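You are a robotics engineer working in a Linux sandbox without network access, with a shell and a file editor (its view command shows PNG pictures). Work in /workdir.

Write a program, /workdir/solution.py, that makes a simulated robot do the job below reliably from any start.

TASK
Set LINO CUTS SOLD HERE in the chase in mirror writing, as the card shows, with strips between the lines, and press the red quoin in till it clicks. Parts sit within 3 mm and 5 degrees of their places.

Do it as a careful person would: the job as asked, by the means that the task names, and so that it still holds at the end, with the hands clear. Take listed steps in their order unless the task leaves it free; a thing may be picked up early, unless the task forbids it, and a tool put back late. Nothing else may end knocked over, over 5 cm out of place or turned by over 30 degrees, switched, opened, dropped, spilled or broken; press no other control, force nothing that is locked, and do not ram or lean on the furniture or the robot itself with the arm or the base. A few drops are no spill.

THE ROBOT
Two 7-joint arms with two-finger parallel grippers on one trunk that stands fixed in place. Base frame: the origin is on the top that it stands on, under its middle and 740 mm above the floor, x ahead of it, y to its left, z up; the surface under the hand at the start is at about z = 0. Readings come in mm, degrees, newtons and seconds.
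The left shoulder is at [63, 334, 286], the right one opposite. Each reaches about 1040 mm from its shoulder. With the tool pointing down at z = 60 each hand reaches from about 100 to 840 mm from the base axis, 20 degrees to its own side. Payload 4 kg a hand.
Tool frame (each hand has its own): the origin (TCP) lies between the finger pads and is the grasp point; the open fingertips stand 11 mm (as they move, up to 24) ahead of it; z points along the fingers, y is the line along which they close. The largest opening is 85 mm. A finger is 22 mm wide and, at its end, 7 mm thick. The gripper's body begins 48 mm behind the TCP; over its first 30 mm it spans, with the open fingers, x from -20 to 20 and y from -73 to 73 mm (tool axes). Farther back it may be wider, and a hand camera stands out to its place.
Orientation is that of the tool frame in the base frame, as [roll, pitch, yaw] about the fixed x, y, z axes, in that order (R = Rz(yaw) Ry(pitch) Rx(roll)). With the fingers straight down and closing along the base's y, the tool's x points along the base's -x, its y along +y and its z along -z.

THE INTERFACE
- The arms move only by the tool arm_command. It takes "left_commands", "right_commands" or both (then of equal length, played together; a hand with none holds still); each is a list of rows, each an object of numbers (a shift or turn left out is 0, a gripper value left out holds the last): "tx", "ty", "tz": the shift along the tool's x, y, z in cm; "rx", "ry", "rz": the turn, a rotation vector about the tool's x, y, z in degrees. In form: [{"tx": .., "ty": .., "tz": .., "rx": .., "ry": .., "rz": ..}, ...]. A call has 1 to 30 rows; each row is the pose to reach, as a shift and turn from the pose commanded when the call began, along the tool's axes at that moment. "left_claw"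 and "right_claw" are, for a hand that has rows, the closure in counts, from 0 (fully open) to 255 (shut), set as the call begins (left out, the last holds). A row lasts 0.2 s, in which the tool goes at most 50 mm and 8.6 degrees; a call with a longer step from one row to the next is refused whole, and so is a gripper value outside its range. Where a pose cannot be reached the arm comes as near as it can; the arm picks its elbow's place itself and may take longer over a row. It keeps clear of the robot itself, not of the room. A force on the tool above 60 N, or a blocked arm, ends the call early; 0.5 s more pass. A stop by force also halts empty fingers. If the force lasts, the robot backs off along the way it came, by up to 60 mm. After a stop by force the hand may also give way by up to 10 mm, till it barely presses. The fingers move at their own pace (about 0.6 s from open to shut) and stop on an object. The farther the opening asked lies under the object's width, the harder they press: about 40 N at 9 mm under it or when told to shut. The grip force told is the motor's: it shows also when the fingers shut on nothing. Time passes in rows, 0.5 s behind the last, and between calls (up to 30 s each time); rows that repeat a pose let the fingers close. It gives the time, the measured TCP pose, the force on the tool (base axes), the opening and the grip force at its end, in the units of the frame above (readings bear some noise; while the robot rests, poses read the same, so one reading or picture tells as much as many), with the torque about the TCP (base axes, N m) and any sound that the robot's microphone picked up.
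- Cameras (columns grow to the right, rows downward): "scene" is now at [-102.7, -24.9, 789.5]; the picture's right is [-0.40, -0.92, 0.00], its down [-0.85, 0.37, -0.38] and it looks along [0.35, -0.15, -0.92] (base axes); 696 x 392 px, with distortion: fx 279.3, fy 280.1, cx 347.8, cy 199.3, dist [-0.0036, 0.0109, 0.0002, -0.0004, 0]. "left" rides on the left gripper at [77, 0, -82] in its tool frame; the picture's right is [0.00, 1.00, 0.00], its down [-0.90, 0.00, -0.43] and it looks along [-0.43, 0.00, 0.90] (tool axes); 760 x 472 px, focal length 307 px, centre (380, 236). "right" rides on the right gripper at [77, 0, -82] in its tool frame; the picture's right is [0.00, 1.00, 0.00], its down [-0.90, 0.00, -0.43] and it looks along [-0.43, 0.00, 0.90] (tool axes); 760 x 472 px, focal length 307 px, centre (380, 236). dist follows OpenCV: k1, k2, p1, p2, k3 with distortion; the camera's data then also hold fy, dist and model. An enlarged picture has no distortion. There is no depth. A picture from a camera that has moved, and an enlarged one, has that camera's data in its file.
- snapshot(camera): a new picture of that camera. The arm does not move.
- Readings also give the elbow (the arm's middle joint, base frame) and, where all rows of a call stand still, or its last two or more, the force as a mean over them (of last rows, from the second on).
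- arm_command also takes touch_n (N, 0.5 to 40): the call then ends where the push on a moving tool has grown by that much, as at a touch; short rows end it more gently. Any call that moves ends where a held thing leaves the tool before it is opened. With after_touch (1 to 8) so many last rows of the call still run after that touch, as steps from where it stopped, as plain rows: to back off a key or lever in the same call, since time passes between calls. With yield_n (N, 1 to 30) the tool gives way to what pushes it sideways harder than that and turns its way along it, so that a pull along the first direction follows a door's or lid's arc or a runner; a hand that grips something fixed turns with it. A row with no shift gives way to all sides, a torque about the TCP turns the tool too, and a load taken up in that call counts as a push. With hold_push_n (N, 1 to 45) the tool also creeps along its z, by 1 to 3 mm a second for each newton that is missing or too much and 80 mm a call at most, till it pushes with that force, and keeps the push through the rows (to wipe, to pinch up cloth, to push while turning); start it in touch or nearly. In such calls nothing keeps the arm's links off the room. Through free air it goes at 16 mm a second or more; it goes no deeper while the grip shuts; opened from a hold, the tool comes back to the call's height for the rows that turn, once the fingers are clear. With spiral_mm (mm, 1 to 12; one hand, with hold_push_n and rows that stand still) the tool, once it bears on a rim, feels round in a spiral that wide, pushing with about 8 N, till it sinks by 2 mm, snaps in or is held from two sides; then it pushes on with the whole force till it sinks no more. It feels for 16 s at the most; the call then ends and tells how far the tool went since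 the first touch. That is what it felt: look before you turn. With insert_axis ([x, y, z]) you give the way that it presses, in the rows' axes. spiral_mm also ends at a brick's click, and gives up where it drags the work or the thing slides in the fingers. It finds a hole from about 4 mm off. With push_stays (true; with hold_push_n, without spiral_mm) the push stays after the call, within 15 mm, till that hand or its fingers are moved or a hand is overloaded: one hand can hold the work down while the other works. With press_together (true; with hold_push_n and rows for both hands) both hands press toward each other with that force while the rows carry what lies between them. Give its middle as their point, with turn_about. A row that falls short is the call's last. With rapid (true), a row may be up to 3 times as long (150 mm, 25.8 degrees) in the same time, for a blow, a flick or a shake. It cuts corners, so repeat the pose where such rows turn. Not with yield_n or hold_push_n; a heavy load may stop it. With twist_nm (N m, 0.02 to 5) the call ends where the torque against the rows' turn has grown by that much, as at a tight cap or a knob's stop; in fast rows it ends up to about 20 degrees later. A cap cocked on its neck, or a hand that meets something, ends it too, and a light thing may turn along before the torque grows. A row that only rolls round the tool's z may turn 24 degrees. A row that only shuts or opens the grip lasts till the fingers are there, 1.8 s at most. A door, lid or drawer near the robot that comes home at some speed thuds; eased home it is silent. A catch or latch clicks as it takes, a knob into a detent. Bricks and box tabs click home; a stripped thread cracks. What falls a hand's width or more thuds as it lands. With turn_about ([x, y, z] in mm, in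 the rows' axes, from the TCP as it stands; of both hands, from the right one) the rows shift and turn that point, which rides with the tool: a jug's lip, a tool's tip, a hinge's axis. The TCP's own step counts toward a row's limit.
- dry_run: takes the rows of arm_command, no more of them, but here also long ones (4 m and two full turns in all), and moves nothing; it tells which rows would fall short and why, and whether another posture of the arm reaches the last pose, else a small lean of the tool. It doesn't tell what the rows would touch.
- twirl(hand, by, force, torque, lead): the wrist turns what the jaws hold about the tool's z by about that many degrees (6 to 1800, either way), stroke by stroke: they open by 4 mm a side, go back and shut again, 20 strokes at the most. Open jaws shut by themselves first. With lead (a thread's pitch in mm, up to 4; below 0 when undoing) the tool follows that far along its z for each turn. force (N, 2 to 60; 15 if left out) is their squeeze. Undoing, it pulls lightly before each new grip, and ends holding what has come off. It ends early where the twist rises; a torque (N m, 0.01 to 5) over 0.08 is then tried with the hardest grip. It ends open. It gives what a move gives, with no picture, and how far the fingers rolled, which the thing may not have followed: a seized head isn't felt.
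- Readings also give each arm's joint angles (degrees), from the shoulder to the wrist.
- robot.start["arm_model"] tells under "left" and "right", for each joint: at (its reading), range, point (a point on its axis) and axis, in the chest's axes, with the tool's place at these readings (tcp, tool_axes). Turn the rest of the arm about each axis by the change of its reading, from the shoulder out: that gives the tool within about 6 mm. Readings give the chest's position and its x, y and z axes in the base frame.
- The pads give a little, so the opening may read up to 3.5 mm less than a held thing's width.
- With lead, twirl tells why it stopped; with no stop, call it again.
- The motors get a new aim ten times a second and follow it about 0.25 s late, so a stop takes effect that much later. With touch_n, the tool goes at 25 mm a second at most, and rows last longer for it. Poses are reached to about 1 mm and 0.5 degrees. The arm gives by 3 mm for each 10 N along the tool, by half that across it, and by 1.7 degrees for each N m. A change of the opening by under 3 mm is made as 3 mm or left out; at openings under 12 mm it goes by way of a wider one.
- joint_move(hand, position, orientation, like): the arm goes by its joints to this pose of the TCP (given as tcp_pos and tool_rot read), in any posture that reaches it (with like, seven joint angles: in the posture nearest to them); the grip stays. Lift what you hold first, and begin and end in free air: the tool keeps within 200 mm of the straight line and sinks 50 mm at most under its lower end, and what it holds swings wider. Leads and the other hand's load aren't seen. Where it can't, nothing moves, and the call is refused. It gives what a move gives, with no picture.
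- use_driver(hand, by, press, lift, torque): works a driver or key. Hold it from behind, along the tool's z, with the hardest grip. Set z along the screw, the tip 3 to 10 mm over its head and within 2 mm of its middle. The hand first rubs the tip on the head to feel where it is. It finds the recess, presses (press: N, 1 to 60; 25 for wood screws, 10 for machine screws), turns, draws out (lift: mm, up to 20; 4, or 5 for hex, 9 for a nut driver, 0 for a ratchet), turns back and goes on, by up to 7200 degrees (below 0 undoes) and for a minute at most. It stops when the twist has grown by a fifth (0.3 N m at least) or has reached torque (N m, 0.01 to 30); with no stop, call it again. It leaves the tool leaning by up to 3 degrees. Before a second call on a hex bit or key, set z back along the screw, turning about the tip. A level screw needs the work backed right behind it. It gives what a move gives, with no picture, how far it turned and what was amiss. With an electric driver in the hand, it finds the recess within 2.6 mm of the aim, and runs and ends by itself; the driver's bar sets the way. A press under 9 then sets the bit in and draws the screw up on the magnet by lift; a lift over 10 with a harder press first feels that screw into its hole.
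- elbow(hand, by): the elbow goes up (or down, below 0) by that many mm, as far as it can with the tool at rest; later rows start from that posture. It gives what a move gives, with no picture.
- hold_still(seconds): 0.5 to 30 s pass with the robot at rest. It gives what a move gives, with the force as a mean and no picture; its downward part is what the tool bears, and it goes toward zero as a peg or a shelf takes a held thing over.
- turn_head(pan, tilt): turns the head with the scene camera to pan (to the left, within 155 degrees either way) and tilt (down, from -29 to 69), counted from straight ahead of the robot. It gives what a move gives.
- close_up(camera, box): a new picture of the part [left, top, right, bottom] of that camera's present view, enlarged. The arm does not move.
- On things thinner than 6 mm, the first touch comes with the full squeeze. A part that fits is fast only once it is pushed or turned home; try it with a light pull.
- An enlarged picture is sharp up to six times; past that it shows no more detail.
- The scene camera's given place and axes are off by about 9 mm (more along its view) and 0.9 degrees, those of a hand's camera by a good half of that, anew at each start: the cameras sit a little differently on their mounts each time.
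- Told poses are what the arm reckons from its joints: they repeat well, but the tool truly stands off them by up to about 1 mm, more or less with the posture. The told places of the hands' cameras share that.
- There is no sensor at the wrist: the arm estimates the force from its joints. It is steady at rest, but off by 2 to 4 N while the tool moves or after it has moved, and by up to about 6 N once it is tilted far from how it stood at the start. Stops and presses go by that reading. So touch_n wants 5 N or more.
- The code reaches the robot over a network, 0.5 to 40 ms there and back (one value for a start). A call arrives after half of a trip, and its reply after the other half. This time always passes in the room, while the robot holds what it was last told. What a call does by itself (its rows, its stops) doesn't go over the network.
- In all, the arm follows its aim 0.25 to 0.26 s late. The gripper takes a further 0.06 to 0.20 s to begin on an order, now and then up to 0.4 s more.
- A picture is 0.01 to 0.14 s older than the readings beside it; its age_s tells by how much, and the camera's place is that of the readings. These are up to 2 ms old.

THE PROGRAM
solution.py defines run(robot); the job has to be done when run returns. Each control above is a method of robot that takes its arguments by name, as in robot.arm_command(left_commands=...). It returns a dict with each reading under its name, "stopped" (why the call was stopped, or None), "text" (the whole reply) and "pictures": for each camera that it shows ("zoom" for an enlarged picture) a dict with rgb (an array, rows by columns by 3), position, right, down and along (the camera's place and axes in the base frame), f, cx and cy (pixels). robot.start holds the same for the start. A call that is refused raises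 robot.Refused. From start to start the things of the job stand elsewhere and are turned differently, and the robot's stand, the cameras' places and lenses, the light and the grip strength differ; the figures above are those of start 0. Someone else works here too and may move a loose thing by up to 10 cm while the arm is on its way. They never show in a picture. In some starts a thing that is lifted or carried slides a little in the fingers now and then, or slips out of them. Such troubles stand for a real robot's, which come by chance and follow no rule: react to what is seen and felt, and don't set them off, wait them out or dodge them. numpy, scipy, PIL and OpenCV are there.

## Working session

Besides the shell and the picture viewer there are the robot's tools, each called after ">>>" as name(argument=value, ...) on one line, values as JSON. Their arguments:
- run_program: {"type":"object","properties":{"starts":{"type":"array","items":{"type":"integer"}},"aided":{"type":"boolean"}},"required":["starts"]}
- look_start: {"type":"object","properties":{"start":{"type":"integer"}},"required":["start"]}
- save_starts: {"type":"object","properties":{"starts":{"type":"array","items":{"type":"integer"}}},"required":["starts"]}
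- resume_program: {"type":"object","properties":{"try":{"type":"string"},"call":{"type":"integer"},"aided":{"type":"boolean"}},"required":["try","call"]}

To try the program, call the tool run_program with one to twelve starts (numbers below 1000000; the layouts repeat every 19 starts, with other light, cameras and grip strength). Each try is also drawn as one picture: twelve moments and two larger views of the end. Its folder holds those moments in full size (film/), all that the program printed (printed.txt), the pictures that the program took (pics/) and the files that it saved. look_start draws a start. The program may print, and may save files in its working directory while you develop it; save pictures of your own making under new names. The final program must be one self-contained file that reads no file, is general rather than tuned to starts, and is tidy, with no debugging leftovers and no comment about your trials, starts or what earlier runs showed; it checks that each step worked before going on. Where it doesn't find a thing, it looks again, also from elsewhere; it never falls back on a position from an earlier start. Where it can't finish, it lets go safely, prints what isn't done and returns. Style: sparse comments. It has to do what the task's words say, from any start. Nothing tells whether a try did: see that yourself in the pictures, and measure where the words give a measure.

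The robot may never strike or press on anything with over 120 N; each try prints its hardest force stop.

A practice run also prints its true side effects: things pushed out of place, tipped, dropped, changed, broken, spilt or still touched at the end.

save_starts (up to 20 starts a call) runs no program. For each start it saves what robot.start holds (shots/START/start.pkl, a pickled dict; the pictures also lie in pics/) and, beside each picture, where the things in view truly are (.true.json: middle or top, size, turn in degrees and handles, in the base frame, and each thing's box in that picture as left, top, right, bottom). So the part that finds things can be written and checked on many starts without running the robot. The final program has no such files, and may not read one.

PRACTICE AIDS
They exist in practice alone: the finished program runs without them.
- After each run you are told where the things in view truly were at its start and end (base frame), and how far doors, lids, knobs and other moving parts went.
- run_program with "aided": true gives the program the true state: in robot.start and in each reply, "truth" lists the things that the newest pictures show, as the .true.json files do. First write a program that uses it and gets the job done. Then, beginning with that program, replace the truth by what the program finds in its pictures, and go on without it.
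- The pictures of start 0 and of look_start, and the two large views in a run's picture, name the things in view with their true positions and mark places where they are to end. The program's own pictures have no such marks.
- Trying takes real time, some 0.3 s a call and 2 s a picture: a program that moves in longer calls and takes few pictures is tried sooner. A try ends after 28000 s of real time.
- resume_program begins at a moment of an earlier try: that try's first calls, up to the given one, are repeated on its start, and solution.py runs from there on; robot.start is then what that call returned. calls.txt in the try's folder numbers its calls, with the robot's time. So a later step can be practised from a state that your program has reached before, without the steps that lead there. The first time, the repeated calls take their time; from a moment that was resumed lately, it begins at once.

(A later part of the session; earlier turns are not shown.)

```bash
cd /workdir && wc -l runs/049_start369/log.txt && cut -c1-220 runs/049_start369/log.txt | head -170
```

```text
392 runs/049_start369/log.txt
[0 0s] get_bearings 
[3 24s]     l 17  [409.7, 250.3, 324.6] [179.8, -0.2, -58.8] F [0.9, -2.6, -2.7] gap 85.2 q [16  7  4 96 -1 77 47] 
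[4 27s]     l 16  [279.6, 495.5, 353.7] [179.9, -0.1, 58.7] F [-0.1, -0.7, 1.1] gap 85.2 q [ -9  -6  25 103   3  82 -25] 
[5 29s]     l 16  [163.8, 716.5, 380.5] [179.8, -0.1, 164.9] F [-1.1, -2.5, -0.2] gap 85.2 q [-35  15  54  81 -12  90 -77] 
[6 31s]     r 13  [163.6, -716.2, 380.2] [-179.9, 0.2, -165.0] F [0.0, 0.4, -1.3] gap 85.2 q [-48  12  36  81  -8  89 -82] 
[9 38s] calibrate_hand left
[10 41s]     l 19 {'left_claw': 1} [426.3, 478.9, 301.7] [-175.6, 3.3, 36.8] F [-2.4, -0.7, 0.4] gap 85.2 q [ -6  16  19  90  -2  80 -12] 
[11 43s]     l 18 {'left_claw': 1} [454.6, 185.6, 230.2] [170.7, 4.1, -81.3] F [-0.1, -0.2, -0.1] gap 85.2 q [ 10  28 -15  87   5  76  56] 
[12 46s]     l 18 {'left_claw': 1} [319.2, -156.8, 161.4] [180.0, -15.0, 165.0] F [1.7, -0.3, 0.1] gap 85.2 q [ 39  55 -42  61  21  84 121] 
[13 47s]     elbow [ 47  50 -21  61   5  81 131] [319.0, -157.0, 160.4] 
[15 51s]     l 14 {'left_claw': 1} [304.3, -99.0, 90.8] [-180.0, -14.8, -125.2] F [-0.1, -3.1, -2.8] gap 85.2 q [ 45  38  -9 100 -14  39  84] 
[17 54s]     l 12 {'left_claw': 1} [263.3, -107.5, 209.9] [179.9, -14.8, -65.2] F [-1.8, -1.9, -1.7] gap 85.2 q [ 78  20  18 104 -10  42  10] 
[19 58s]     l 12 {'left_claw': 1} [266.5, -142.5, 98.4] [179.9, -0.2, -5.0] F [-0.6, -1.8, 0.2] gap 85.2 q [ 85  43  30  90 -25  54 -41] 
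[20 58s]     elbow [ 81  42  24  90 -20  53 -45] [266.4, -142.4, 98.5] 
[22 61s]     l 14 {'left_claw': 1} [271.7, -178.2, 139.8] [179.7, -14.9, 65.0] F [0.0, -0.4, -0.8] gap 85.2 q [  94   55   48   66  -25   81 -117] 
[23 63s]     elbow [  78   49   12   64    2   78 -135] [272.1, -178.4, 140.5] 
[24 65s] calibrate_hand -> [-3.64  6.12 -3.94  0.1   0.25  0.21] [ 283.6 -138.1    0.   -88.6] True
[24 65s] calibrate_hand right
[25 68s]     l 19  [534.5, 361.6, 259.7] [179.5, -7.3, 70.0] F [1.3, -3.3, -0.3] gap 85.2 q [ 16  23  23  88  -2  67 -64] 
[26 71s]     l 18  [163.6, 716.2, 380.2] [-180.0, -0.2, 75.1] F [0.8, -2.1, -0.9] gap 85.2 q [-38  14  50  81 -11  90  12] 
[27 73s]     r 13 {'right_claw': 1} [409.5, -419.4, 270.4] [-175.5, -5.8, -127.3] F [-2.8, -2.3, 2.4] gap 85.2 q [  -5    9    4  105    7   66 -121] 
[28 75s]     r 13 {'right_claw': 1} [283.2, -98.8, 159.8] [-179.8, -15.1, -89.5] F [-0.8, -0.7, 1.8] gap 85.2 q [  38   24  -22  112   19   61 -160] 
[30 79s]     r 14 {'right_claw': 1} [267.2, -130.5, 98.0] [-179.8, 0.0, -19.6] F [-0.7, 0.0, 0.0] gap 85.2 q [ 12  25 -40 131  30  33 -95] 
[31 80s]     elbow [ 18  23 -32 132  24  31 -88] [267.0, -130.1, 97.8] 
[33 82s]     elbow [ 27  21 -21 132  15  30 -79] [267.0, -130.2, 97.9] 
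[34 83s]     r 11 {'right_claw': 1} [296.4, -124.0, 212.2] [180.0, 0.0, 40.8] F [0.1, 0.1, -1.3] gap 85.2 q [  6  11 -40 116   9  55 -10] 
[36 86s]     r 10 {'right_claw': 1} [285.3, -156.1, 98.4] [-179.8, 0.0, 100.8] F [0.7, -1.3, -0.2] gap 85.2 q [  3  26 -44 132  32  34  29] 
[37 87s]     elbow [ 25  20 -15 132  10  29  53] [285.0, -156.3, 98.3] 
[39 90s]     r 14 {'right_claw': 1} [323.1, -147.0, 140.0] [-179.9, -15.0, 170.8] F [-0.9, -1.4, -1.4] gap 85.2 q [ -3  30 -41 113  11  55 128] 
[40 91s]     elbow [ 14  25 -16 113  -3  54 143] [323.1, -147.1, 140.1] 
[41 94s] calibrate_hand -> [ 0.18 -2.94  2.48 -0.2   0.19 -0.34] [ 284.  -137.8    0.   -88.6] True
[42 96s]     r 17  [266.9, -346.7, 224.8] [-171.3, 4.6, 52.8] F [0.9, 0.2, -0.6] gap 85.2 q [  4   0  10 124  -1  66  59] 
[43 99s]     r 16  [213.3, -541.0, 305.9] [176.2, 2.9, -61.7] F [0.7, -0.5, -1.1] gap 85.2 q [-22  -4  27 111   5  77 -14] 
[44 101s]     r 16  [163.8, -716.4, 380.2] [179.9, 0.0, -164.8] F [2.1, 0.3, 0.0] gap 85.2 q [-39  14  49  81 -11  90 -78] 
[46 111s] find_card 
[46 111s] get_bearings -> scene [-7.7  -8.17 -1.43 -0.05  0.01  0.92] boards {'card': array([ 490., -490.,    0.,  -91.]), 'sheet': array([499. , -63. ,   0. , -97.5])} wall [755.   0.   0. -90.]
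[46 111s] search ['L', 'I', 'N', 'O', 'strip', 'C', 'U', 'T', 'S', 'D', 'H', 'E', 'R', 'quoin']
[46 111s] look_around scene
[55 124s] identify_stray strip [ 390.  -459.5   12. ]
[55 124s] identify_stray quoin [ 420.  -525.5   12. ]
[55 124s] identify_stray -> quoin [ 417.  -502.2   11.   -68. ] slant 90.0
[55 124s] identify_stray quoin [ 201.  -141.5   12. ]
[55 124s] look_around -> 19 E(255,-473,-86) T(188,-437,53) I(545,-382,59) D(369,-372,24) O(500,-328,105) L(444,-298,91) S(200,-253,92) H(314,-253,137) O(74,-231,12) U(360,-11,77) C(141,45,156) E(251,107,61) N(161,146,72)
[57 128s]     r 14 {'right_claw': 1} [386.6, -460.1, 177.4] [-180.0, 0.0, -164.7] F [-1.8, -1.6, -1.5] gap 85.2 q [   2   16   30  116  -10   50 -131] 
[57 128s] look_around right
[58 129s] look_around -> 19 E(255,-473,-86) T(188,-437,53) I(545,-382,59) D(369,-370,23) O(501,-327,104) L(445,-296,90) S(200,-253,92) H(314,-250,136) O(74,-231,12) U(360,-11,77) C(141,45,156) E(251,107,61) N(161,146,72)
[59 132s]     r 17 {'right_claw': 1} [336.2, -350.7, 175.6] [176.2, 3.7, -46.1] F [0.0, -1.4, -0.5] gap 85.2 q [  0  10   5 123   0  52 -41] 
[60 135s]     r 17 {'right_claw': 1} [284.8, -237.7, 173.8] [-169.9, 2.6, 76.1] F [-1.0, -1.0, 0.4] gap 85.2 q [  1  11 -20 124   0  55  55] 
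[61 137s]     r 16 {'right_claw': 1} [240.9, -140.7, 172.0] [179.9, -14.9, -179.9] F [0.1, -2.1, -0.9] gap 85.2 q [ -1  20 -46 120   5  56 132] 
[62 138s]     elbow [  7  18 -36 120   0  56 138] [240.9, -140.8, 172.0] 
[62 138s] look_around right
[64 141s] identify_stray wood [ 135.  -414.5   12. ]
[64 142s] identify_stray -> L [ 135.  -425.5    0.  -160. ] slant 0.0
[64 142s] look_around -> 20 E(255,-473,-86) T(188,-437,53) I(545,-382,59) D(369,-370,23) O(501,-327,104) L(445,-296,90) S(200,-254,92) H(314,-250,136) O(75,-232,12) U(360,-11,77) C(140,43,157) E(250,105,62) N(160,145,72)
[64 142s] survey L [ 135.  -425.5   10. ] slant 0
[65 144s]     elbow [ 25  15 -13 121  -7  57 147] [240.8, -140.9, 171.9] 
[66 145s]     r 5 {'right_claw': 1} [244.6, -185.2, 165.1] [-176.5, -12.6, 150.6] F [1.4, 2.0, 0.8] gap 85.2 q [ 21  10  -7 128  -9  52 130] 
[67 146s]     r 5 {'right_claw': 1} [249.0, -236.0, 157.5] [-174.2, -10.3, 117.8] F [-1.2, 0.9, -0.5] gap 85.2 q [ 14   7   1 134 -12  48 113] 
[68 147s]     r 5 {'right_claw': 1} [254.2, -284.1, 149.5] [-171.7, -9.0, 85.2] F [-0.7, 0.8, -0.4] gap 85.2 q [  7   6   9 137 -14  46  99] 
[69 148s]     r 5 {'right_claw': 1} [258.4, -334.4, 142.0] [-168.2, -7.4, 52.7] F [0.7, 0.2, 0.2] gap 85.2 q [ -2   8  18 138 -18  45  88] 
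[70 149s]     r 5 {'right_claw': 1} [251.8, -365.5, 136.6] [-165.0, -4.9, 27.4] F [-0.7, 0.1, 0.5] gap 85.2 q [ -9  10  24 139 -22  45  79] 
[71 150s]     r 5 {'right_claw': 1} [220.9, -388.5, 128.9] [-161.3, 1.7, -4.3] F [-1.0, 1.5, -1.1] gap 85.2 q [-14  12  36 142 -26  46  66] 
[72 150s]     r 5 {'right_claw': 1} [190.3, -410.0, 120.6] [-160.8, 11.3, -35.2] F [0.5, 0.3, -0.9] gap 85.2 q [-23  16  44 143 -29  49  55] 
[73 152s]     elbow [-40  14  23 143 -24  46  46] [190.6, -410.2, 120.7] 
[74 152s]     r 4 {'right_claw': 1} [166.4, -428.7, 114.4] [-164.2, 19.7, -60.0] F [0.8, 1.3, -1.5] gap 85.2 q [-46  19  30 142 -26  49  35] 
[75 153s]     elbow [-46  19  30 142 -26  49  35] [166.7, -428.7, 114.4] 
[76 153s]     r 4 {'right_claw': 1} [142.1, -447.2, 108.3] [-172.3, 27.0, -86.9] F [0.4, 0.3, 0.0] gap 85.2 q [-51  24  38 139 -27  53  23] 
[77 154s]     elbow [-58  23  27 139 -24  51  18] [142.2, -447.2, 108.3] 
[78 155s]     r 4 {'right_claw': 1} [126.4, -458.1, 104.0] [179.8, 30.0, -104.8] F [-0.9, 0.9, -0.2] gap 85.2 q [-60  27  32 137 -24  54   9] 
[79 156s]     elbow [-70  25  19 137 -20  51   1] [126.6, -458.0, 104.2] 
[81 158s]     r 3 {'right_claw': 1} [126.6, -457.9, 104.1] [179.8, 30.0, -104.7] F [-1.3, 0.7, 0.3] gap 85.2 q [-70  25  19 137 -20  51   1] 
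[83 159s]     r 5 {'right_claw': 1} [135.3, -451.2, 104.5] [-177.2, 22.4, -81.6] F [-0.4, 0.1, -0.3] gap 85.2 q [-62  19  14 140 -14  44   5] 
[84 160s]     r 5 {'right_claw': 1} [145.8, -443.7, 104.4] [-179.1, 18.2, -57.0] F [0.0, -0.6, -0.9] gap 85.2 q [-50  16   8 142  -5  41   4] 
[85 161s]     r 5 {'right_claw': 1} [155.8, -435.5, 104.5] [177.5, 20.3, -32.8] F [-0.3, -1.9, -1.7] gap 85.2 q [-38  18   1 140   6  42   1] 
[86 162s]     r 4 {'right_claw': 1} [163.3, -429.2, 104.0] [177.8, 25.6, -13.0] F [-1.8, -3.5, 1.5] gap 85.2 q [-30  22  -4 138  13  46   3] 
[87 163s]     r 4 {'right_claw': 1} [168.4, -425.3, 104.8] [179.8, 29.9, 0.1] F [-1.0, -1.5, -0.5] gap 85.2 q [-25  25  -6 136  16  49   5] 
[89 165s]     r 5 {'right_claw': 1} [158.7, -432.0, 105.0] [177.3, 22.5, -23.1] F [0.4, -0.5, 0.9] gap 85.2 q [-33  19  -1 140  10  44   2] 
[90 166s]     r 5 {'right_claw': 1} [149.9, -440.2, 104.6] [179.1, 18.3, -47.3] F [1.3, 0.7, 0.1] gap 85.2 q [-44  16   5 141   0  41   2] 
[91 167s]     r 5 {'right_claw': 1} [139.7, -447.7, 104.3] [-177.7, 20.2, -71.9] F [1.2, -0.2, -1.8] gap 85.2 q [-57  18  11 141 -10  42   5] 
[92 168s]     r 4 {'right_claw': 1} [131.4, -454.3, 103.9] [-177.6, 25.7, -92.0] F [0.7, 1.9, -0.2] gap 85.2 q [-66  22  16 139 -17  47   4] 
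[93 168s]     r 4 {'right_claw': 1} [126.1, -457.6, 104.5] [179.9, 29.9, -104.8] F [1.1, 1.2, 0.2] gap 85.2 q [-71  25  18 137 -19  51   1] 
[94 173s] survey -> L [ 136.42 -423.72   10.  ] slant 0 z [0. 0. 1.]
[94 174s] fetch L
[95 177s]     r 5  [141.6, -563.1, 217.6] [-176.1, 17.6, -92.1] F [1.0, 1.0, 0.4] gap 85.2 q [-65  11  18 116 -10  71  -5] 
[96 177s]     r 4  [155.6, -657.5, 318.0] [-177.3, 6.2, -81.5] F [-0.4, 0.7, -1.3] gap 85.2 q [-63   9  17  95  -6  82  -1] 
[97 178s]     r 4  [163.8, -716.3, 379.9] [-180.0, -0.2, -75.1] F [0.0, 3.0, -1.2] gap 85.2 q [-62  12  17  80  -3  88   4] 
[98 184s] approach right L [ 444.7 -295.7    0.    90.4] tool [ 445. -300.   32.   90.   10.    0.] open 54
[99 188s]     r 19 {'right_claw': 94} [444.6, -299.4, 73.8] [179.7, 9.9, -89.4] F [-0.5, -0.8, 0.6] gap 54.0 q [ -9  32  -7 116 -11  34 -78] 
[100 189s] approach -> True [ 443.5 -296.1    0.    91. ] slant 0.0
[101 190s]     r 3  [443.3, -300.1, 60.8] [-179.9, 10.0, -89.0] F [-0.1, 0.5, 0.0] gap 54.0 q [ -9  33  -8 117 -11  31 -76] 
[102 192s]     r 8 {'touch_n': 8} [443.2, -300.3, 32.5] [-180.0, 10.0, -89.0] F [0.4, -0.2, 1.3] gap 54.0 q [ -9  37  -8 118 -12  26 -75] 
[103 193s]     r 3 {'right_claw': 201} [443.1, -300.3, 32.5] [-180.0, 10.0, -89.0] F [0.3, -0.3, 1.4] gap 30.0 q [-10  37  -8 118 -12  26 -75] 
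[103 193s] put_down 
[104 194s]     r 5  [443.6, -300.4, 75.0] [-179.9, 10.0, -89.0] F [-0.2, 0.8, -2.4] gap 30.0 q [-10  32  -8 116 -10  33 -78] 
[105 203s]     r 14  [451.7, -175.1, 131.0] [-179.3, 1.9, -34.1] F [0.0, -1.9, -1.5] gap 30.0 q [  7  29 -18 105   9  47 -64] 
[106 206s]     r 14  [228.7, -26.0, 75.0] [-179.7, 10.0, 0.0] F [0.2, 1.1, -0.6] gap 30.0 q [ 32  34 -29 118  12  38 -68] 
[107 208s]     elbow [ 38  33 -22 118   5  37 -61] [229.2, -25.8, 74.9] 
[108 209s]     r 4  [228.8, -25.1, 44.2] [-179.8, 10.0, -0.1] F [-0.5, -0.6, 1.2] gap 30.0 q [ 39  37 -20 119   7  32 -62] 
[109 211s]     r 7 {'touch_n': 6} [228.7, -26.3, 33.0] [-179.8, 10.0, 0.0] F [0.8, -0.1, 1.0] gap 30.0 q [ 40  38 -20 119   7  30 -62] 
[110 211s]     r 3 {'right_claw': 130} [228.7, -26.3, 32.9] [-179.8, 10.0, 0.0] F [0.7, 0.1, 1.0] gap 41.6 q [ 40  38 -20 119   7  30 -62] 
[111 212s]     r 5  [228.8, -25.9, 79.6] [-179.7, 10.0, 0.0] F [0.4, -0.5, 0.5] gap 41.6 q [ 38  32 -22 118   5  38 -61] 
[111 212s] put_down -> [225. -25.   0. 180.] slant 0
[111 213s] approach left L [225. -25.   0. 180.] tool [226. -25.  37.  -0.   0.   0.] open 54
[112 215s]     r 15  [422.1, -387.2, 235.8] [-179.1, 4.8, 7.6] F [1.6, 0.3, -0.1] gap 41.6 q [-22  17 -16 102   5  67  11] 
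[113 217s]     r 15  [164.2, -715.1, 382.4] [180.0, 0.2, 15.1] F [1.9, 2.1, 0.0] gap 41.6 q [-66  12  12  80  -2  89  92] 
[114 220s]     l 20 {'left_claw': 94} [448.2, 353.3, 226.0] [-180.0, 0.1, -56.1] F [0.8, 0.3, -0.3] gap 53.2 q [  2  16   7 104  -2  61  62] 
[115 223s]     l 19 {'left_claw': 94} [226.2, -25.7, 79.0] [-179.9, -0.1, -179.9] F [0.2, -1.0, 0.2] gap 53.2 q [ 48  33 -24 114  22  37  94] 
[116 226s]     elbow [ 53  32 -16 114  14  35 102] [226.2, -25.4, 78.9] 
[117 228s] look_around left
[119 230s] look_around -> 20 E(255,-473,-86) T(188,-437,53) I(546,-382,59) D(367,-371,24) O(500,-327,105) S(200,-254,92) H(312,-254,136) O(75,-232,12) U(358,-13,77) C(140,42,157) E(250,104,61) N(160,143,72) R(430,241,104
[119 230s] approach -> False [225. -25.   0. 180.] slant 0.0
[119 230s] approach left L [307.    2.7  -0.  176.8] tool [309.   3.  37.  -3.   0.  -0.] open 54
[120 231s]     l 5 {'left_claw': 94} [309.0, 3.1, 79.1] [-179.9, -0.1, 176.9] F [-2.5, -1.5, -0.7] gap 53.2 q [ 40  34 -18 111  16  38 115] 
[121 233s] approach -> True [306.6   2.6   0.  176.8] slant 0.0
[122 233s]     l 3  [308.1, 2.2, 65.1] [-179.9, 0.0, 176.8] F [-1.7, -0.9, 1.0] gap 53.2 q [ 40  36 -17 112  17  35 114] 
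[123 235s]     l 8 {'touch_n': 8} [308.1, 3.0, 37.0] [-179.9, 0.0, 176.8] F [-2.2, -0.9, 1.2] gap 53.2 q [ 42  39 -16 113  19  31 113] 
[124 236s]     l 3 {'left_claw': 201} [308.2, 3.0, 37.1] [-179.9, 0.0, 176.8] F [-2.3, -0.9, 1.6] gap 30.0 q [ 42  39 -16 113  19  31 113] 
[124 236s] place L
[125 237s]   HELD first L [-0.13 -0.78  0.   -0.    0.   -0.16] [0.95]
[126 239s]     l 5  [308.1, 2.5, 79.5] [-179.9, 0.0, 176.8] F [-0.1, -1.9, -2.4] gap 30.0 q [ 40  34 -17 111  15  38 116] 
[127 241s]     l 11  [450.8, -144.3, 79.0] [-180.0, 0.2, -119.9] F [0.5, -0.1, -0.1] gap 30.0 q [51 53  1 65  0 62 70] 
[128 244s]     l 11  [362.5, -170.0, 79.2] [-179.9, 0.3, -88.5] F [0.0, -0.7, -0.2] gap 30.0 q [63 50  8 73 -7 58 35] 
[130 246s]   HELD later L [-0.19  0.01  0.22 -0.04  0.23 -0.07] [0.95, 0.95, 0.26, 0.31, 0.45, 0.45, 0.45, 0.0]
[131 247s]     l 3  [362.5, -170.8, 66.3] [180.0, -0.2, -88.6] F [0.0, -0.3, 1.0] gap 30.0 q [63 50  8 74 -8 56 35] 
[132 250s]     l 17 {'touch_n': 12} [365.5, -172.7, 43.2] [-179.7, -0.2, -88.5] F [-0.1, 2.8, 0.5] gap 30.0 q [63 53  8 74 -8 53 35] 
[133 251s]     l 3 {'left_claw': 142} [365.6, -173.7, 43.2] [-179.7, -0.2, -88.5] F [0.5, 0.8, -1.1] gap 38.0 q [63 53  8 74 -8 53 35] 
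[134 252s]     l 3  [365.0, -173.0, 65.0] [-179.7, -0.4, -88.5] F [0.0, -1.4, -2.6] gap 38.0 q [63 51  8 74 -7 55 35] 
[135 254s]   SET L [-0.61  0.02  0.05] 0.96 
[135 254s] fetch I
[136 255s]     l 3  [365.5, -172.9, 78.4] [-179.7, -0.4, -88.5] F [1.3, -1.5, -2.2] gap 38.0 q [63 50  8 73 -7 57 35] 
[137 257s]     l 18  [543.2, 384.7, 223.6] [179.9, -0.3, -52.8] F [-0.9, -0.6, -1.0] gap 38.0 q [  7  28  22  86 -11  68  69] 
[138 260s]     l 18  [162.2, 716.3, 378.6] [179.8, -0.2, -14.9] F [2.2, -4.6, 1.7] gap 38.0 q [-39  14  49  81 -11  90 102] 
[139 265s] fetch O
[140 270s] approach right O [ 500.  -327.5    0.   104.8] tool [ 502. -331.   32.  -61.    9.    5.] open 54
[141 274s]     r 20 {'right_claw': 94} [502.6, -330.9, 74.6] [-179.9, -9.9, 119.0] F [-1.1, 0.0, -0.3] gap 53.6 q [-22  42 -25  99  11  48 113] 
[142 275s]     elbow [-18  40 -19  99   5  47 118] [502.4, -331.0, 74.9] 
[143 277s] approach -> True [ 499.5 -328.3    0.   105. ] slant 0.0
[144 278s]     r 3  [501.7, -332.7, 60.9] [-179.9, -9.9, 118.9] F [-1.4, -0.2, -0.5] gap 53.6 q [-18  42 -19 100   6  45 118] 
[145 279s]     r 8 {'touch_n': 8} [501.8, -332.1, 32.6] [-179.9, -9.9, 118.9] F [-1.3, 0.0, -1.0] gap 53.6 q [-18  45 -18 101   7  41 118] 
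[146 280s]     r 3 {'right_claw': 201} [501.8, -332.2, 32.9] [-179.9, -9.9, 118.9] F [-1.2, -0.1, -0.4] gap 30.0 q [-18  45 -18 101   7  41 118] 
[146 280s] put_down 
[147 281s]     r 5  [502.0, -332.2, 75.7] [-179.9, -9.9, 118.9] F [-1.3, 0.0, -1.4] gap 30.0 q [-19  40 -20  99   6  47 118] 
[148 287s]     r 15  [459.7, -68.1, 75.3] [179.6, -1.6, 36.7] F [-0.6, -0.3, -1.2] gap 30.0 q [ 43  38  14 100 -13  41  15] 
[149 290s]     r 15  [221.4, -22.4, 74.6] [179.9, -10.0, -45.8] F [0.8, -0.6, -0.8] gap 30.0 q [103  36  47 121 -26  38 -86] 
[150 292s]     elbow [  86   31   22  120   -4   35 -109] [221.7, -22.2, 74.3] 
[151 293s]     r 4  [221.7, -22.9, 44.1] [179.9, -10.0, -45.8] F [0.8, -0.8, 1.1] gap 30.0 q [  85   35   21  122   -5   29 -108] 
[152 295s]     r 7 {'touch_n': 6} [221.3, -22.0, 32.9] [179.9, -10.0, -45.8] F [-0.4, -1.7, 1.1] gap 30.0 q [  85   37   20  122   -6   27 -108] 
[153 296s]     r 3 {'right_claw': 130} [221.3, -22.0, 32.8] [179.9, -10.0, -46.2] F [-0.3, -1.8, 0.2] gap 42.0 q [  85   37   20  122   -6   28 -108] 
[154 297s]     r 5  [221.7, -21.9, 78.6] [180.0, -10.0, -46.3] F [0.1, -0.5, -1.5] gap 42.0 q [  87   30   23  120   -4   36 -109] 
[154 297s] put_down -> [225. -25.   0. -60.] slant 0
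[154 297s] fetch I
[155 300s]     r 15  [422.6, -384.0, 234.4] [-178.6, -4.6, -61.2] F [0.9, 0.7, -0.8] gap 42.0 q [ 28  11  41 111  -6  56 -46] 
[156 302s]     r 15  [163.5, -716.9, 379.0] [-179.8, 0.0, -74.7] F [0.9, 0.1, -0.4] gap 42.0 q [-28  19  68  81 -17  92  20] 
[157 303s]     elbow [-62  12  17  80  -4  88   4] [164.2, -716.6, 379.2] 
[158 308s] fetch I
[159 317s] fetch I
[160 324s] fetch I
[161 332s] drag I [ 544.95 -382.51   10.  ] doubt 0.5
[162 338s]     l 3 {'left_claw': 255} [162.6, 716.0, 378.6] [179.8, -0.2, -14.9] F [2.2, -4.3, 1.7] gap 0.0 q [-39  14  49  81 -11  90 102] 
[163 340s]     elbow [-64  12  15  80  -3  88  94] [162.6, 716.1, 378.8] 
[164 341s]     l 5  [279.1, 621.1, 333.2] [-180.0, -0.2, -26.0] F [-0.2, -0.3, -1.1] gap 0.0 q [-49   7   5  94  -1  79  80] 
[165 342s]     l 5  [406.8, 517.1, 283.5] [-179.9, -0.2, -38.0] F [0.7, -1.9, -1.8] gap 0.0 q [-32  13  -5  96   1  71  66] 
[166 343s]     l 5  [535.8, 409.9, 233.1] [180.0, -0.2, -50.4] F [-1.4, -0.4, -1.0] gap 0.0 q [-18  28 -12  85   6  68  55] 
[167 345s]     l 5  [512.4, 288.5, 199.1] [-179.9, -0.3, -58.7] F [0.7, -0.2, 0.5] gap 0.0 q [ -6  26 -15  94   8  60  47] 
[168 345s]     elbow [ -6  26 -15  94   8  60  47] [512.4, 289.5, 199.3] 
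[169 347s]     l 5  [461.5, 130.1, 158.0] [-179.6, -0.4, -69.0] F [0.7, 0.7, -0.8] gap 0.0 q [ 13  29 -19  99  11  53  32] 
[170 348s]     elbow [ 13  29 -19  99  11  53  32] [461.6, 130.1, 157.9] 
[171 350s]     l 5  [410.2, -29.9, 115.9] [-179.9, -0.4, -79.6] F [1.8, 1.8, 0.4] gap 0.0 q [ 33  39 -20  91  16  52  21] 
[172 350s]     elbow [ 39  38 -10  91   8  51  28] [409.9, -30.0, 115.9] 
[173 352s]     l 5  [363.7, -173.2, 78.4] [-179.6, -0.6, -88.6] F [0.4, 0.0, -1.6] gap 0.0 q [ 53  50 -11  73  10  57  23] 
```

View /workdir/runs/049_start369/film.png

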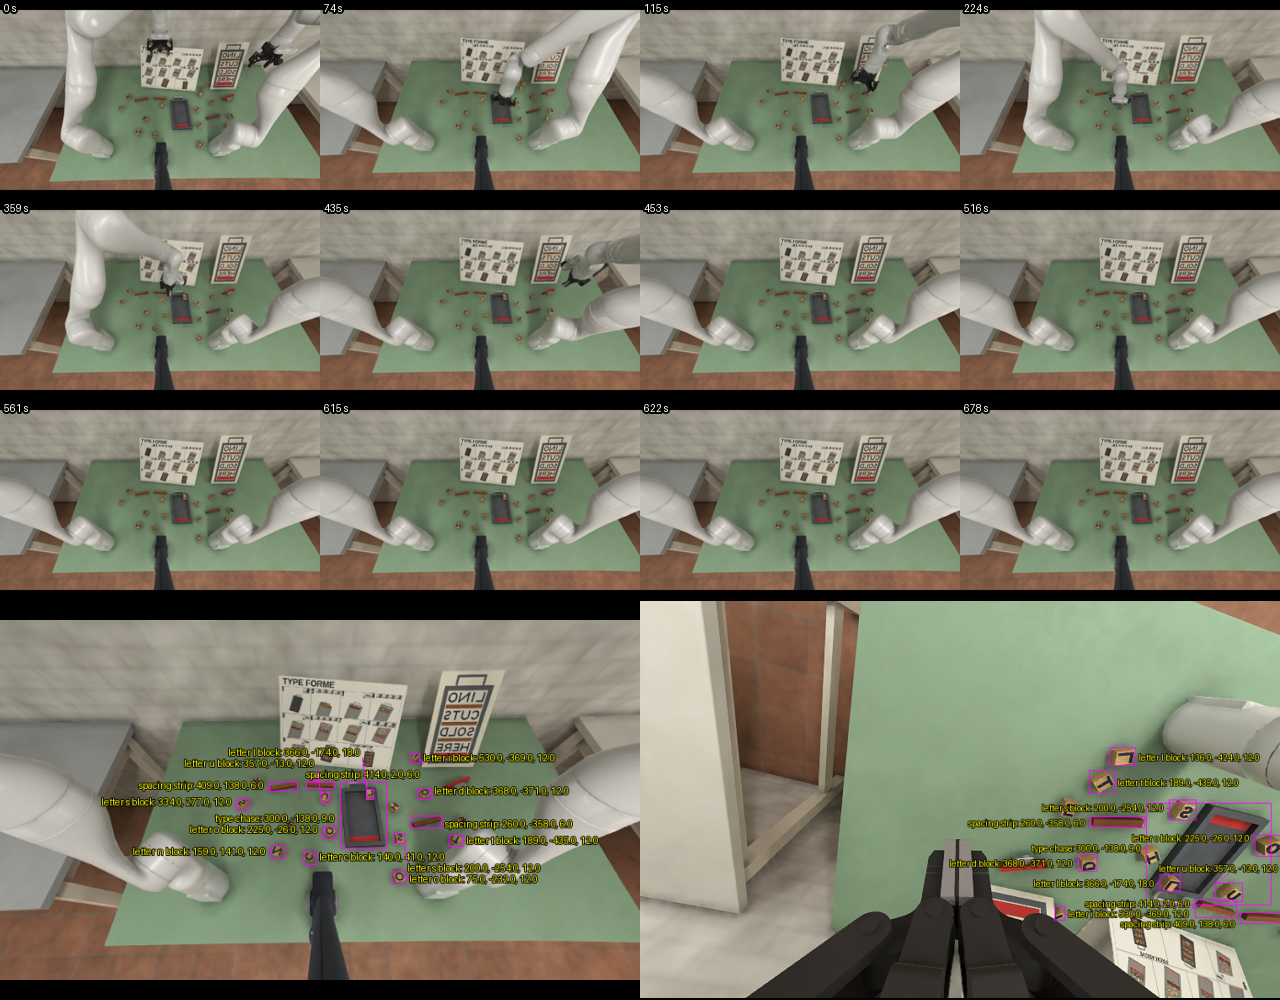

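```bash
cd /workdir && sed -n 288,348p dev/src/f_job.py; cat dev/debug.py
```

```text
    def prospects(self, part):
        """How hard it is to take the next step with a part that lies so."""
        slot = next((slot for slot in self.remaining() if slot.kind == part.kind), None)
        if part.turns_needed():
            plans = self.fetching_plans(part, part.turns_needed() - 1)
        else:
            plans = self.setting_plans(part, slot) if slot else [[0]]
        return min((plan[0] for plan in plans), default=np.inf)

    def resting_places(self, arm, grip, lying, places):
        """(cost, pose) for some poses on the table to which this grip can bring its part."""
        poses = [frame(*place, yaw) @ lying for place in places for yaw in range(0, 360, 30)]
        costs = strain(arm, [grip] * len(poses), poses, grip.part) + np.arange(len(poses)) // 12
        found = []
        for index in [index for index in np.argsort(costs) if np.isfinite(costs[index])][:120:2]:
            onward = min(self.prospects(settled(grip.part.kind, poses[index])), NO_WAY)
            found.append((costs[index] + onward, poses[index]))
            if sum(cost < NO_WAY for cost, _ in found) > 7:
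                break
        return found

    def fetch(self, parts):
        """Stands one of the parts up, or shifts it to where an arm can go on with it; whether there is a way."""
        self.clear_hands()
        places = self.free_places(parts[0].kind)
        for turns in range(3):
            plans = [plan for part in parts for plan in self.fetching_plans(part, turns)]
            for _, arm, grip, lying in sorted(plans, key=lambda plan: plan[0])[:12]:
                found = [(cost, pose) for cost, pose in self.resting_places(arm, grip, lying, places) if cost < NO_WAY]
                if found:
                    if self.approach(arm, grip):
                        self.pick(arm, grip)
                        self.put_down(arm, found)
                    return True
        return False

    def prepare_slide(self, tools, shifts, opening, beside):
        """Brings a hand over one of the tool poses, from which it can make one of the shifts: (pose, shift) or None."""
        arms, up = sorted(self.arms, key=lambda arm: apart(tools[0], frame(*SHOULDER[arm.side]))), frame(z=HOVER)
        for shift in shifts:
            stops, hand = (up, frame(), frame(*shift / 2), frame(*shift), up @ frame(*shift)), hand_shape(opening)
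            for arm in arms:
                gaps = np.min([arm.room_at(stop @ tools, hand, beside) for stop in stops], (0, 1))
                if gaps.max() > 0:
                    tool = tools[np.minimum(gaps, 12).argmax()]
                    self.use(arm)
                    arm.grip(opening)
                    arm.travel(up @ tool)
                    return tool, shift
        return None

    def drag(self, part):
        """Draws a part out of a tight place with the shut fingertips on its top; whether there is a way."""
        plan = self.prepare_slide(dragging_tools(part), self.room.ways_out(part), 0, part)
        if plan:
            arm, (tool, shift) = self.active, plan
            self.room.loose.remove(part)
            if arm.follow(arm.line([frame(z=-4) @ tool], 2), touch_n=6):
                pressed = frame(z=-2) @ arm.aim
                arm.follow(arm.line([pressed, frame(*shift) @ pressed], 3), touch_n=25)
import time, pickle, traceback
np.set_printoptions(suppress=True, precision=2, linewidth=200)
_LOG = open('log.txt', 'w'); _N = [0]; _T0 = time.time(); _POSES = {}
def log(*a): print(f'[{_N[0]} {time.time()-_T0:.0f}s]', *a, file=_LOG, flush=True)
class _Robot:
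    def __init__(s, r): s.r = r; s.start = r.start; s.Refused = r.Refused; s.truth = r.start.get('truth')
    def __getattr__(s, name):
        def call(**kw):
            _N[0] += 1
            reply = getattr(s.r, name)(**kw)
            if reply.get('truth'): s.truth = reply['truth']
            if name in ('snapshot', 'close_up'): _POSES[_N[0]] = (name, kw, {k: v for k, v in reply.items() if k not in ('pictures', 'text')})
            extra = {k: v for k, v in reply.items() if not k.startswith(('left', 'right', 'chest', 'head', 'stopped in')) and k not in ('text', 'pictures', 'clock', 'truth') and v}
            if name in ('elbow', 'joint_move'): log('   ', name, np.round(reply[kw['hand']+'_joint angles']).astype(int), reply[kw['hand']+'_tcp_pos'], extra or '')
            if name == 'arm_command':
                h = 'left' if 'left_commands' in kw else 'right'
                log('   ', h[0], len(kw[h+'_commands']), {k: v for k, v in kw.items() if 'commands' not in k} or '', reply[h+'_tcp_pos'], reply[h+'_tool_rot'], 'F', reply[h+'_contact_force'], 'gap', reply[h+'_finger_gap'], 'q', np.round(reply[h+'_joint angles']).astype(int), extra or '')
            return reply
        return call
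def _trace(cls, name, show=lambda *a, **k: '', after=lambda r, *a, **k: ''):
    f = getattr(cls, name)
    def g(*a, **k):
        log(name, show(*a, **k))
        r = f(*a, **k)
        t = after(r, *a, **k)
        if t: log(name, '->', t)
        return r
    setattr(cls, name, g)
def _p(pose): return np.r_[pose[:3, 3], yaw_of(pose)].round(1)
def _parts(job): return ' '.join(f'{p.kind}({p.pose[0,3]:.0f},{p.pose[1,3]:.0f},{yaw_of(p.pose):.0f}{'' if p.stands_on_table() else ',z%.0f,s%.0f' % (p.pose[2,3], slant(p.pose))})' for p in job.room.loose)
_trace(Job, 'calibrate_hand', lambda j, a: a.side, lambda r, j, a: f'{a.camera.fix} {_p(j.room.chase)} {r}')
_trace(Job, 'get_bearings', after=lambda r, j: f'scene {j.scene.fix} boards { {k: _p(v) for k, v in j.room.boards.items()} } wall {_p(j.room.wall)}')
_trace(Job, 'look_around', lambda j, c: c.name, lambda r, j, c: f'{len(j.room.loose)} {_parts(j)} unclear {[p[:2].round().tolist() for p in j.unclear]}')
_trace(Job, 'search', lambda j: j.missing())
_trace(Job, 'find_card')
_trace(Job, 'survey', lambda j, p: f'{p.kind} {p.middle()} slant {slant(p.pose):.0f}', lambda r, j, p: f'{j.room.loose[-1].kind} {j.room.loose[-1].middle()} slant {slant(j.room.loose[-1].pose):.0f} z {j.room.loose[-1].pose[:3,2]}' if j.room.loose else 'none')
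_trace(Job, 'fetch', lambda j, p: p[0].kind)
_trace(Job, 'approach', lambda j, a, g: f'{a.side} {g.part.kind} {_p(g.part.pose)} tool {state_of(g.part.pose @ g.pose).round()} open {g.opening}', lambda r, j, a, g: f'{r} {_p(g.part.pose)} slant {slant(g.part.pose):.1f}')
_trace(Job, 'put_down', after=lambda r, j, a, p: f'{_p(j.room.loose[-1].pose)} slant {slant(j.room.loose[-1].pose):.0f}')
_trace(Job, 'take_stock', after=lambda r, j: f'done {len(j.room.done)}')
_trace(Job, 'identify_stray', lambda j, v, n, p: f'{n} {p}', lambda r, *a: r and f'{r.kind} {_p(r.pose)} slant {slant(r.pose):.1f}')
_trace(Job, 'place', lambda j, a, s, *r: s.kind)
_trace(Job, 'empty_hand')
_trace(Job, 'shift_chase', lambda j: f'{_p(j.room.chase)} doubt {j.room.doubt}', lambda r, j: f'{r} {_p(j.room.chase)}')
_trace(Job, 'drag', lambda j, p: f'{p.kind} {p.middle()} doubt {j.room.doubt}', lambda r, *a: str(r))
_fit = View.fit; _SH = []; _FITS = []; _sits = sits_at
def sits_at(view, kind, place):
    _FITS.clear(); r = _sits(view, kind, place); p, s = max(_FITS, key=lambda f: f[1], default=(place, 0)); log('  SET', kind, untwist(relative(place, p))[[0, 1, 5]], round(s, 2), '' if r else 'NO'); return r
def _logged_fit(self, edges, pose, reaches, freedom=LEVEL):
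    r = _fit(self, edges, pose, reaches, freedom); _SH.append(float(r[1]))
    who = traceback.extract_stack(limit=2)[0].name
    if who == 'sits_at' or traceback.extract_stack(limit=3)[0].name == 'sits_at': _FITS.append(r)
    if who in ('see_chase',) and reaches[0] <= 2 and r[1] < 0.68: log('  fit', who, reaches, untwist(relative(pose, r[0])), round(r[1], 2))
    return r
View.fit = _logged_fit
_held = Arm.see_held
def _seen(self):
    before = self.held.pose.copy(); first = self.seen is None
    try: _held(self)
    finally: log('  HELD', 'first' if first else 'later', self.held.kind, untwist(relative(before, self.held.pose)), [round(x, 2) for x in _SH[-(1 if first else 8):]])
Arm.see_held = _seen
_print = print
def print(*a, **k):
    if 'file' not in k: log('PRINT', *a)
    _print(*a, **k)
_run = run
def run(robot):
    try: _run(_Robot(robot))
    finally: pickle.dump(_POSES, open('poses.pkl', 'wb'))
    _print(f'calls {_N[0]}, {time.time()-_T0:.0f} s')
```

```bash
cd /workdir && cut -c1-200 runs/049_start369/log.txt | sed -n 170,392p | grep -v "elbow" | awk '!/\]     [lr] [3-5] /||/touch/||/stopp/' | head -120
```

```text
[180 361s]     l 13 {'touch_n': 6} [533.0, -370.4, 58.1] [-153.5, 37.9, 174.3] F [-1.0, -1.2, -0.6] gap 0.0 q [62 65  4 62 39 12 98] 
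[181 364s]     l 12 {'touch_n': 6} [533.2, -371.5, 48.1] [-153.0, 38.1, 174.6] F [-0.5, -2.0, 1.0] gap 0.0 q [62 66  6 63 40 10 96] {'stopped': "stopped in row 11 (left hand): the force on the tool ch
[182 367s]     l 12 {'touch_n': 25} [514.2, -350.9, 45.7] [-153.3, 37.8, 174.4] F [1.2, -4.3, -1.1] gap 0.0 q [66 63 12 70 39  5 92] 
[183 369s]     l 12 {'touch_n': 25} [491.0, -327.5, 46.0] [-153.3, 37.8, 174.4] F [0.9, -4.0, -1.9] gap 0.0 q [72 61 20 79 37 -1 89] 
[184 371s] drag -> True
[184 371s] search ['I']
[205 394s] look_around scene
[208 397s] identify_stray strip [ 390.  -456.5   12. ]
[208 397s] look_around -> 19 E(255,-473,-86) T(188,-437,53) D(367,-371,24) S(200,-254,92) H(312,-254,136) O(75,-232,12) U(358,-14,77) C(140,42,157) E(249,103,61) N(160,143,72) R(428,238,103) S(338,283
[208 397s] fetch I
[209 401s] fetch I
[210 408s] fetch I
[211 415s] fetch I
[212 421s] drag I [ 541.77 -379.84   10.  ] doubt 0.5
[226 440s]     r 13 {'touch_n': 6} [530.1, -368.0, 59.0] [-139.1, 20.8, -157.2] F [0.9, 0.7, -1.4] gap 0.0 q [ 11  45 -13 128 106  51  74] 
[227 442s]     r 12 {'touch_n': 6} [530.0, -368.0, 45.0] [-139.1, 20.8, -157.3] F [0.0, -0.2, -0.5] gap 0.0 q [ 11  48 -13 127 108  52  72] {'stopped': "stopped in row 10 (right hand): the force on th
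[228 444s]     r 12 {'touch_n': 25} [511.0, -348.0, 42.9] [-139.1, 20.8, -157.2] F [2.2, 0.2, -1.1] gap 0.0 q [ 14  48 -14 129 106  54  69] 
[229 446s]     r 12 {'touch_n': 25} [487.4, -325.5, 42.8] [-139.1, 20.8, -157.2] F [2.7, -0.4, -1.3] gap 0.0 q [ 18  48 -16 131 102  56  66] 
[230 448s] drag -> True
[230 448s] search ['I']
[244 464s] look_around scene
[247 466s] identify_stray strip [ 393.  -459.5   12. ]
[247 466s] look_around -> 19 E(255,-473,-86) T(188,-437,53) D(367,-371,24) S(200,-254,92) H(312,-254,136) O(75,-232,12) U(358,-14,77) C(140,42,157) E(249,103,61) N(160,143,72) R(428,238,103) S(338,283
[247 466s] fetch I
[248 471s] fetch I
[249 478s] fetch I
[250 485s] fetch I
[251 492s] drag I [ 538.46 -377.46   10.  ] doubt 0.5
[268 515s]     r 13 {'touch_n': 6} [526.4, -365.0, 58.2] [179.8, 45.0, 134.8] F [-0.2, 1.9, -1.4] gap 0.0 q [ 15  44  -8 128 106  48  12] 
[269 517s]     r 12 {'touch_n': 6} [526.0, -364.9, 47.8] [179.7, 45.1, 134.8] F [0.3, 1.6, -0.1] gap 0.0 q [ 15  46  -8 128 108  48  10] {'stopped': "stopped in row 9 (right hand): the force on the to
[270 520s]     r 12 {'touch_n': 25} [506.3, -345.4, 45.4] [-179.8, 45.1, 135.0] F [0.8, 0.7, -2.0] gap 0.0 q [ 18  47 -10 130 105  51   8] 
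[271 522s]     r 12 {'touch_n': 25} [483.4, -322.2, 45.7] [-179.9, 45.1, 135.0] F [2.3, -1.2, -2.1] gap 0.0 q [ 22  47 -12 131 101  53   6] 
[272 524s] drag -> True
[272 524s] search ['I']
[284 538s] look_around scene
[287 541s] identify_stray strip [ 390.  -459.5   12. ]
[287 541s] look_around -> 19 E(255,-473,-86) T(188,-437,53) D(367,-371,24) S(200,-254,92) H(312,-254,136) O(75,-232,12) U(358,-14,77) C(140,42,157) E(249,103,61) N(160,143,72) R(428,238,103) S(338,283
[287 541s] fetch I
[288 546s] fetch I
[289 553s] fetch I
[290 561s] fetch I
[291 568s] drag I [ 537.75 -376.41   10.  ] doubt 0.5
[299 581s]     r 13 {'touch_n': 6} [528.9, -367.9, 63.3] [180.0, -30.0, -44.7] F [1.1, -0.4, 0.4] gap 0.0 q [  31   39   28  123   60    9 -115] 
[300 584s]     r 12 {'touch_n': 6} [528.4, -368.4, 49.4] [180.0, -30.0, -44.8] F [-0.3, 0.1, 0.7] gap 0.0 q [  34   42   32  123   61    5 -117] {'stopped': "stopped in row 10 (right hand): the force 
[301 586s]     r 12 {'touch_n': 25} [510.0, -348.2, 46.7] [180.0, -30.0, -44.8] F [1.7, -1.4, 1.8] gap 0.0 q [  40   43   35  126   59    3 -119] 
[302 589s]     r 12 {'touch_n': 25} [487.4, -325.4, 46.9] [180.0, -30.0, -44.8] F [0.7, -1.3, -2.1] gap 0.0 q [  46   42   38  128   57    3 -121] 
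[303 590s] drag -> True
[303 590s] search ['I']
[308 597s] look_around scene
[311 599s] identify_stray strip [ 390.  -459.5   12. ]
[311 599s] look_around -> 19 E(255,-473,-86) T(188,-437,53) D(367,-371,24) S(200,-254,92) H(312,-254,136) O(75,-232,12) U(358,-14,77) C(140,42,157) E(249,103,61) N(160,143,72) R(428,238,103) S(338,283
[311 600s] fetch I
[312 604s] fetch I
[313 612s] fetch I
[314 622s] fetch I
[315 629s] drag I [ 534.94 -373.96   10.  ] doubt 0.5
[325 646s]     r 13 {'touch_n': 6} [526.5, -365.9, 62.8] [-164.2, 25.9, 168.6] F [0.9, 1.3, -0.8] gap 0.0 q [  6  37  -7 122  85  29  74] 
[326 648s]     r 12 {'touch_n': 6} [527.0, -366.2, 49.3] [-164.1, 26.0, 168.6] F [0.3, 1.2, 1.0] gap 0.0 q [  7  39  -6 122  90  28  69] {'stopped': "stopped in row 10 (right hand): the force on the t
[327 650s]     r 12 {'touch_n': 25} [507.0, -346.7, 46.5] [-164.1, 25.6, 168.6] F [0.1, 0.5, -1.5] gap 0.0 q [ 10  39  -7 125  90  30  65] 
[328 652s]     r 12 {'touch_n': 25} [483.9, -323.2, 46.5] [-164.1, 25.6, 168.6] F [1.6, -1.2, -1.4] gap 0.0 q [ 14  38  -9 128  90  32  60] 
[329 654s] drag -> True
[329 654s] search ['I']
[340 667s] look_around scene
[343 671s] identify_stray strip [ 390.  -459.5   12. ]
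[343 671s] look_around -> 19 E(255,-473,-86) T(188,-437,53) D(367,-371,24) S(200,-254,92) H(312,-254,136) O(75,-232,12) U(358,-14,77) C(140,42,157) E(249,103,61) N(160,143,72) R(428,238,103) S(338,283
[343 671s] fetch I
[344 677s] fetch I
[345 684s] fetch I
[346 692s] fetch I
[347 698s] drag I [ 533.02 -372.15   10.  ] doubt 0.5
[361 719s]     r 12 {'touch_n': 6} [524.7, -364.1, 63.2] [-153.4, 14.7, -161.7] F [-0.6, 0.2, -0.4] gap 0.0 q [  5  37 -10 122  85  30 104] 
[362 721s]     r 12 {'touch_n': 6} [524.9, -363.6, 46.7] [-153.4, 14.7, -161.8] F [0.5, 0.3, 2.5] gap 0.0 q [  6  40  -9 122  90  30  98] {'stopped': "stopped in row 11 (right hand): the force on the 
[363 724s]     r 12 {'touch_n': 25} [504.8, -344.9, 44.0] [-153.4, 14.7, -161.7] F [0.8, -1.0, -0.2] gap 0.0 q [  8  39 -10 125  92  32  93] 
[364 726s]     r 12 {'touch_n': 25} [482.0, -322.1, 44.5] [-153.4, 14.7, -161.7] F [0.1, 0.3, 0.5] gap 0.0 q [ 12  39 -11 128  91  34  88] 
[365 728s] drag -> True
[365 728s] empty_hand 
[377 743s] PRINT Not done: too many tries have failed. Not in place: I, N, O, strip, C, U, T, S, strip, S, O, L, D, strip, H, E, R, E, quoin.
```

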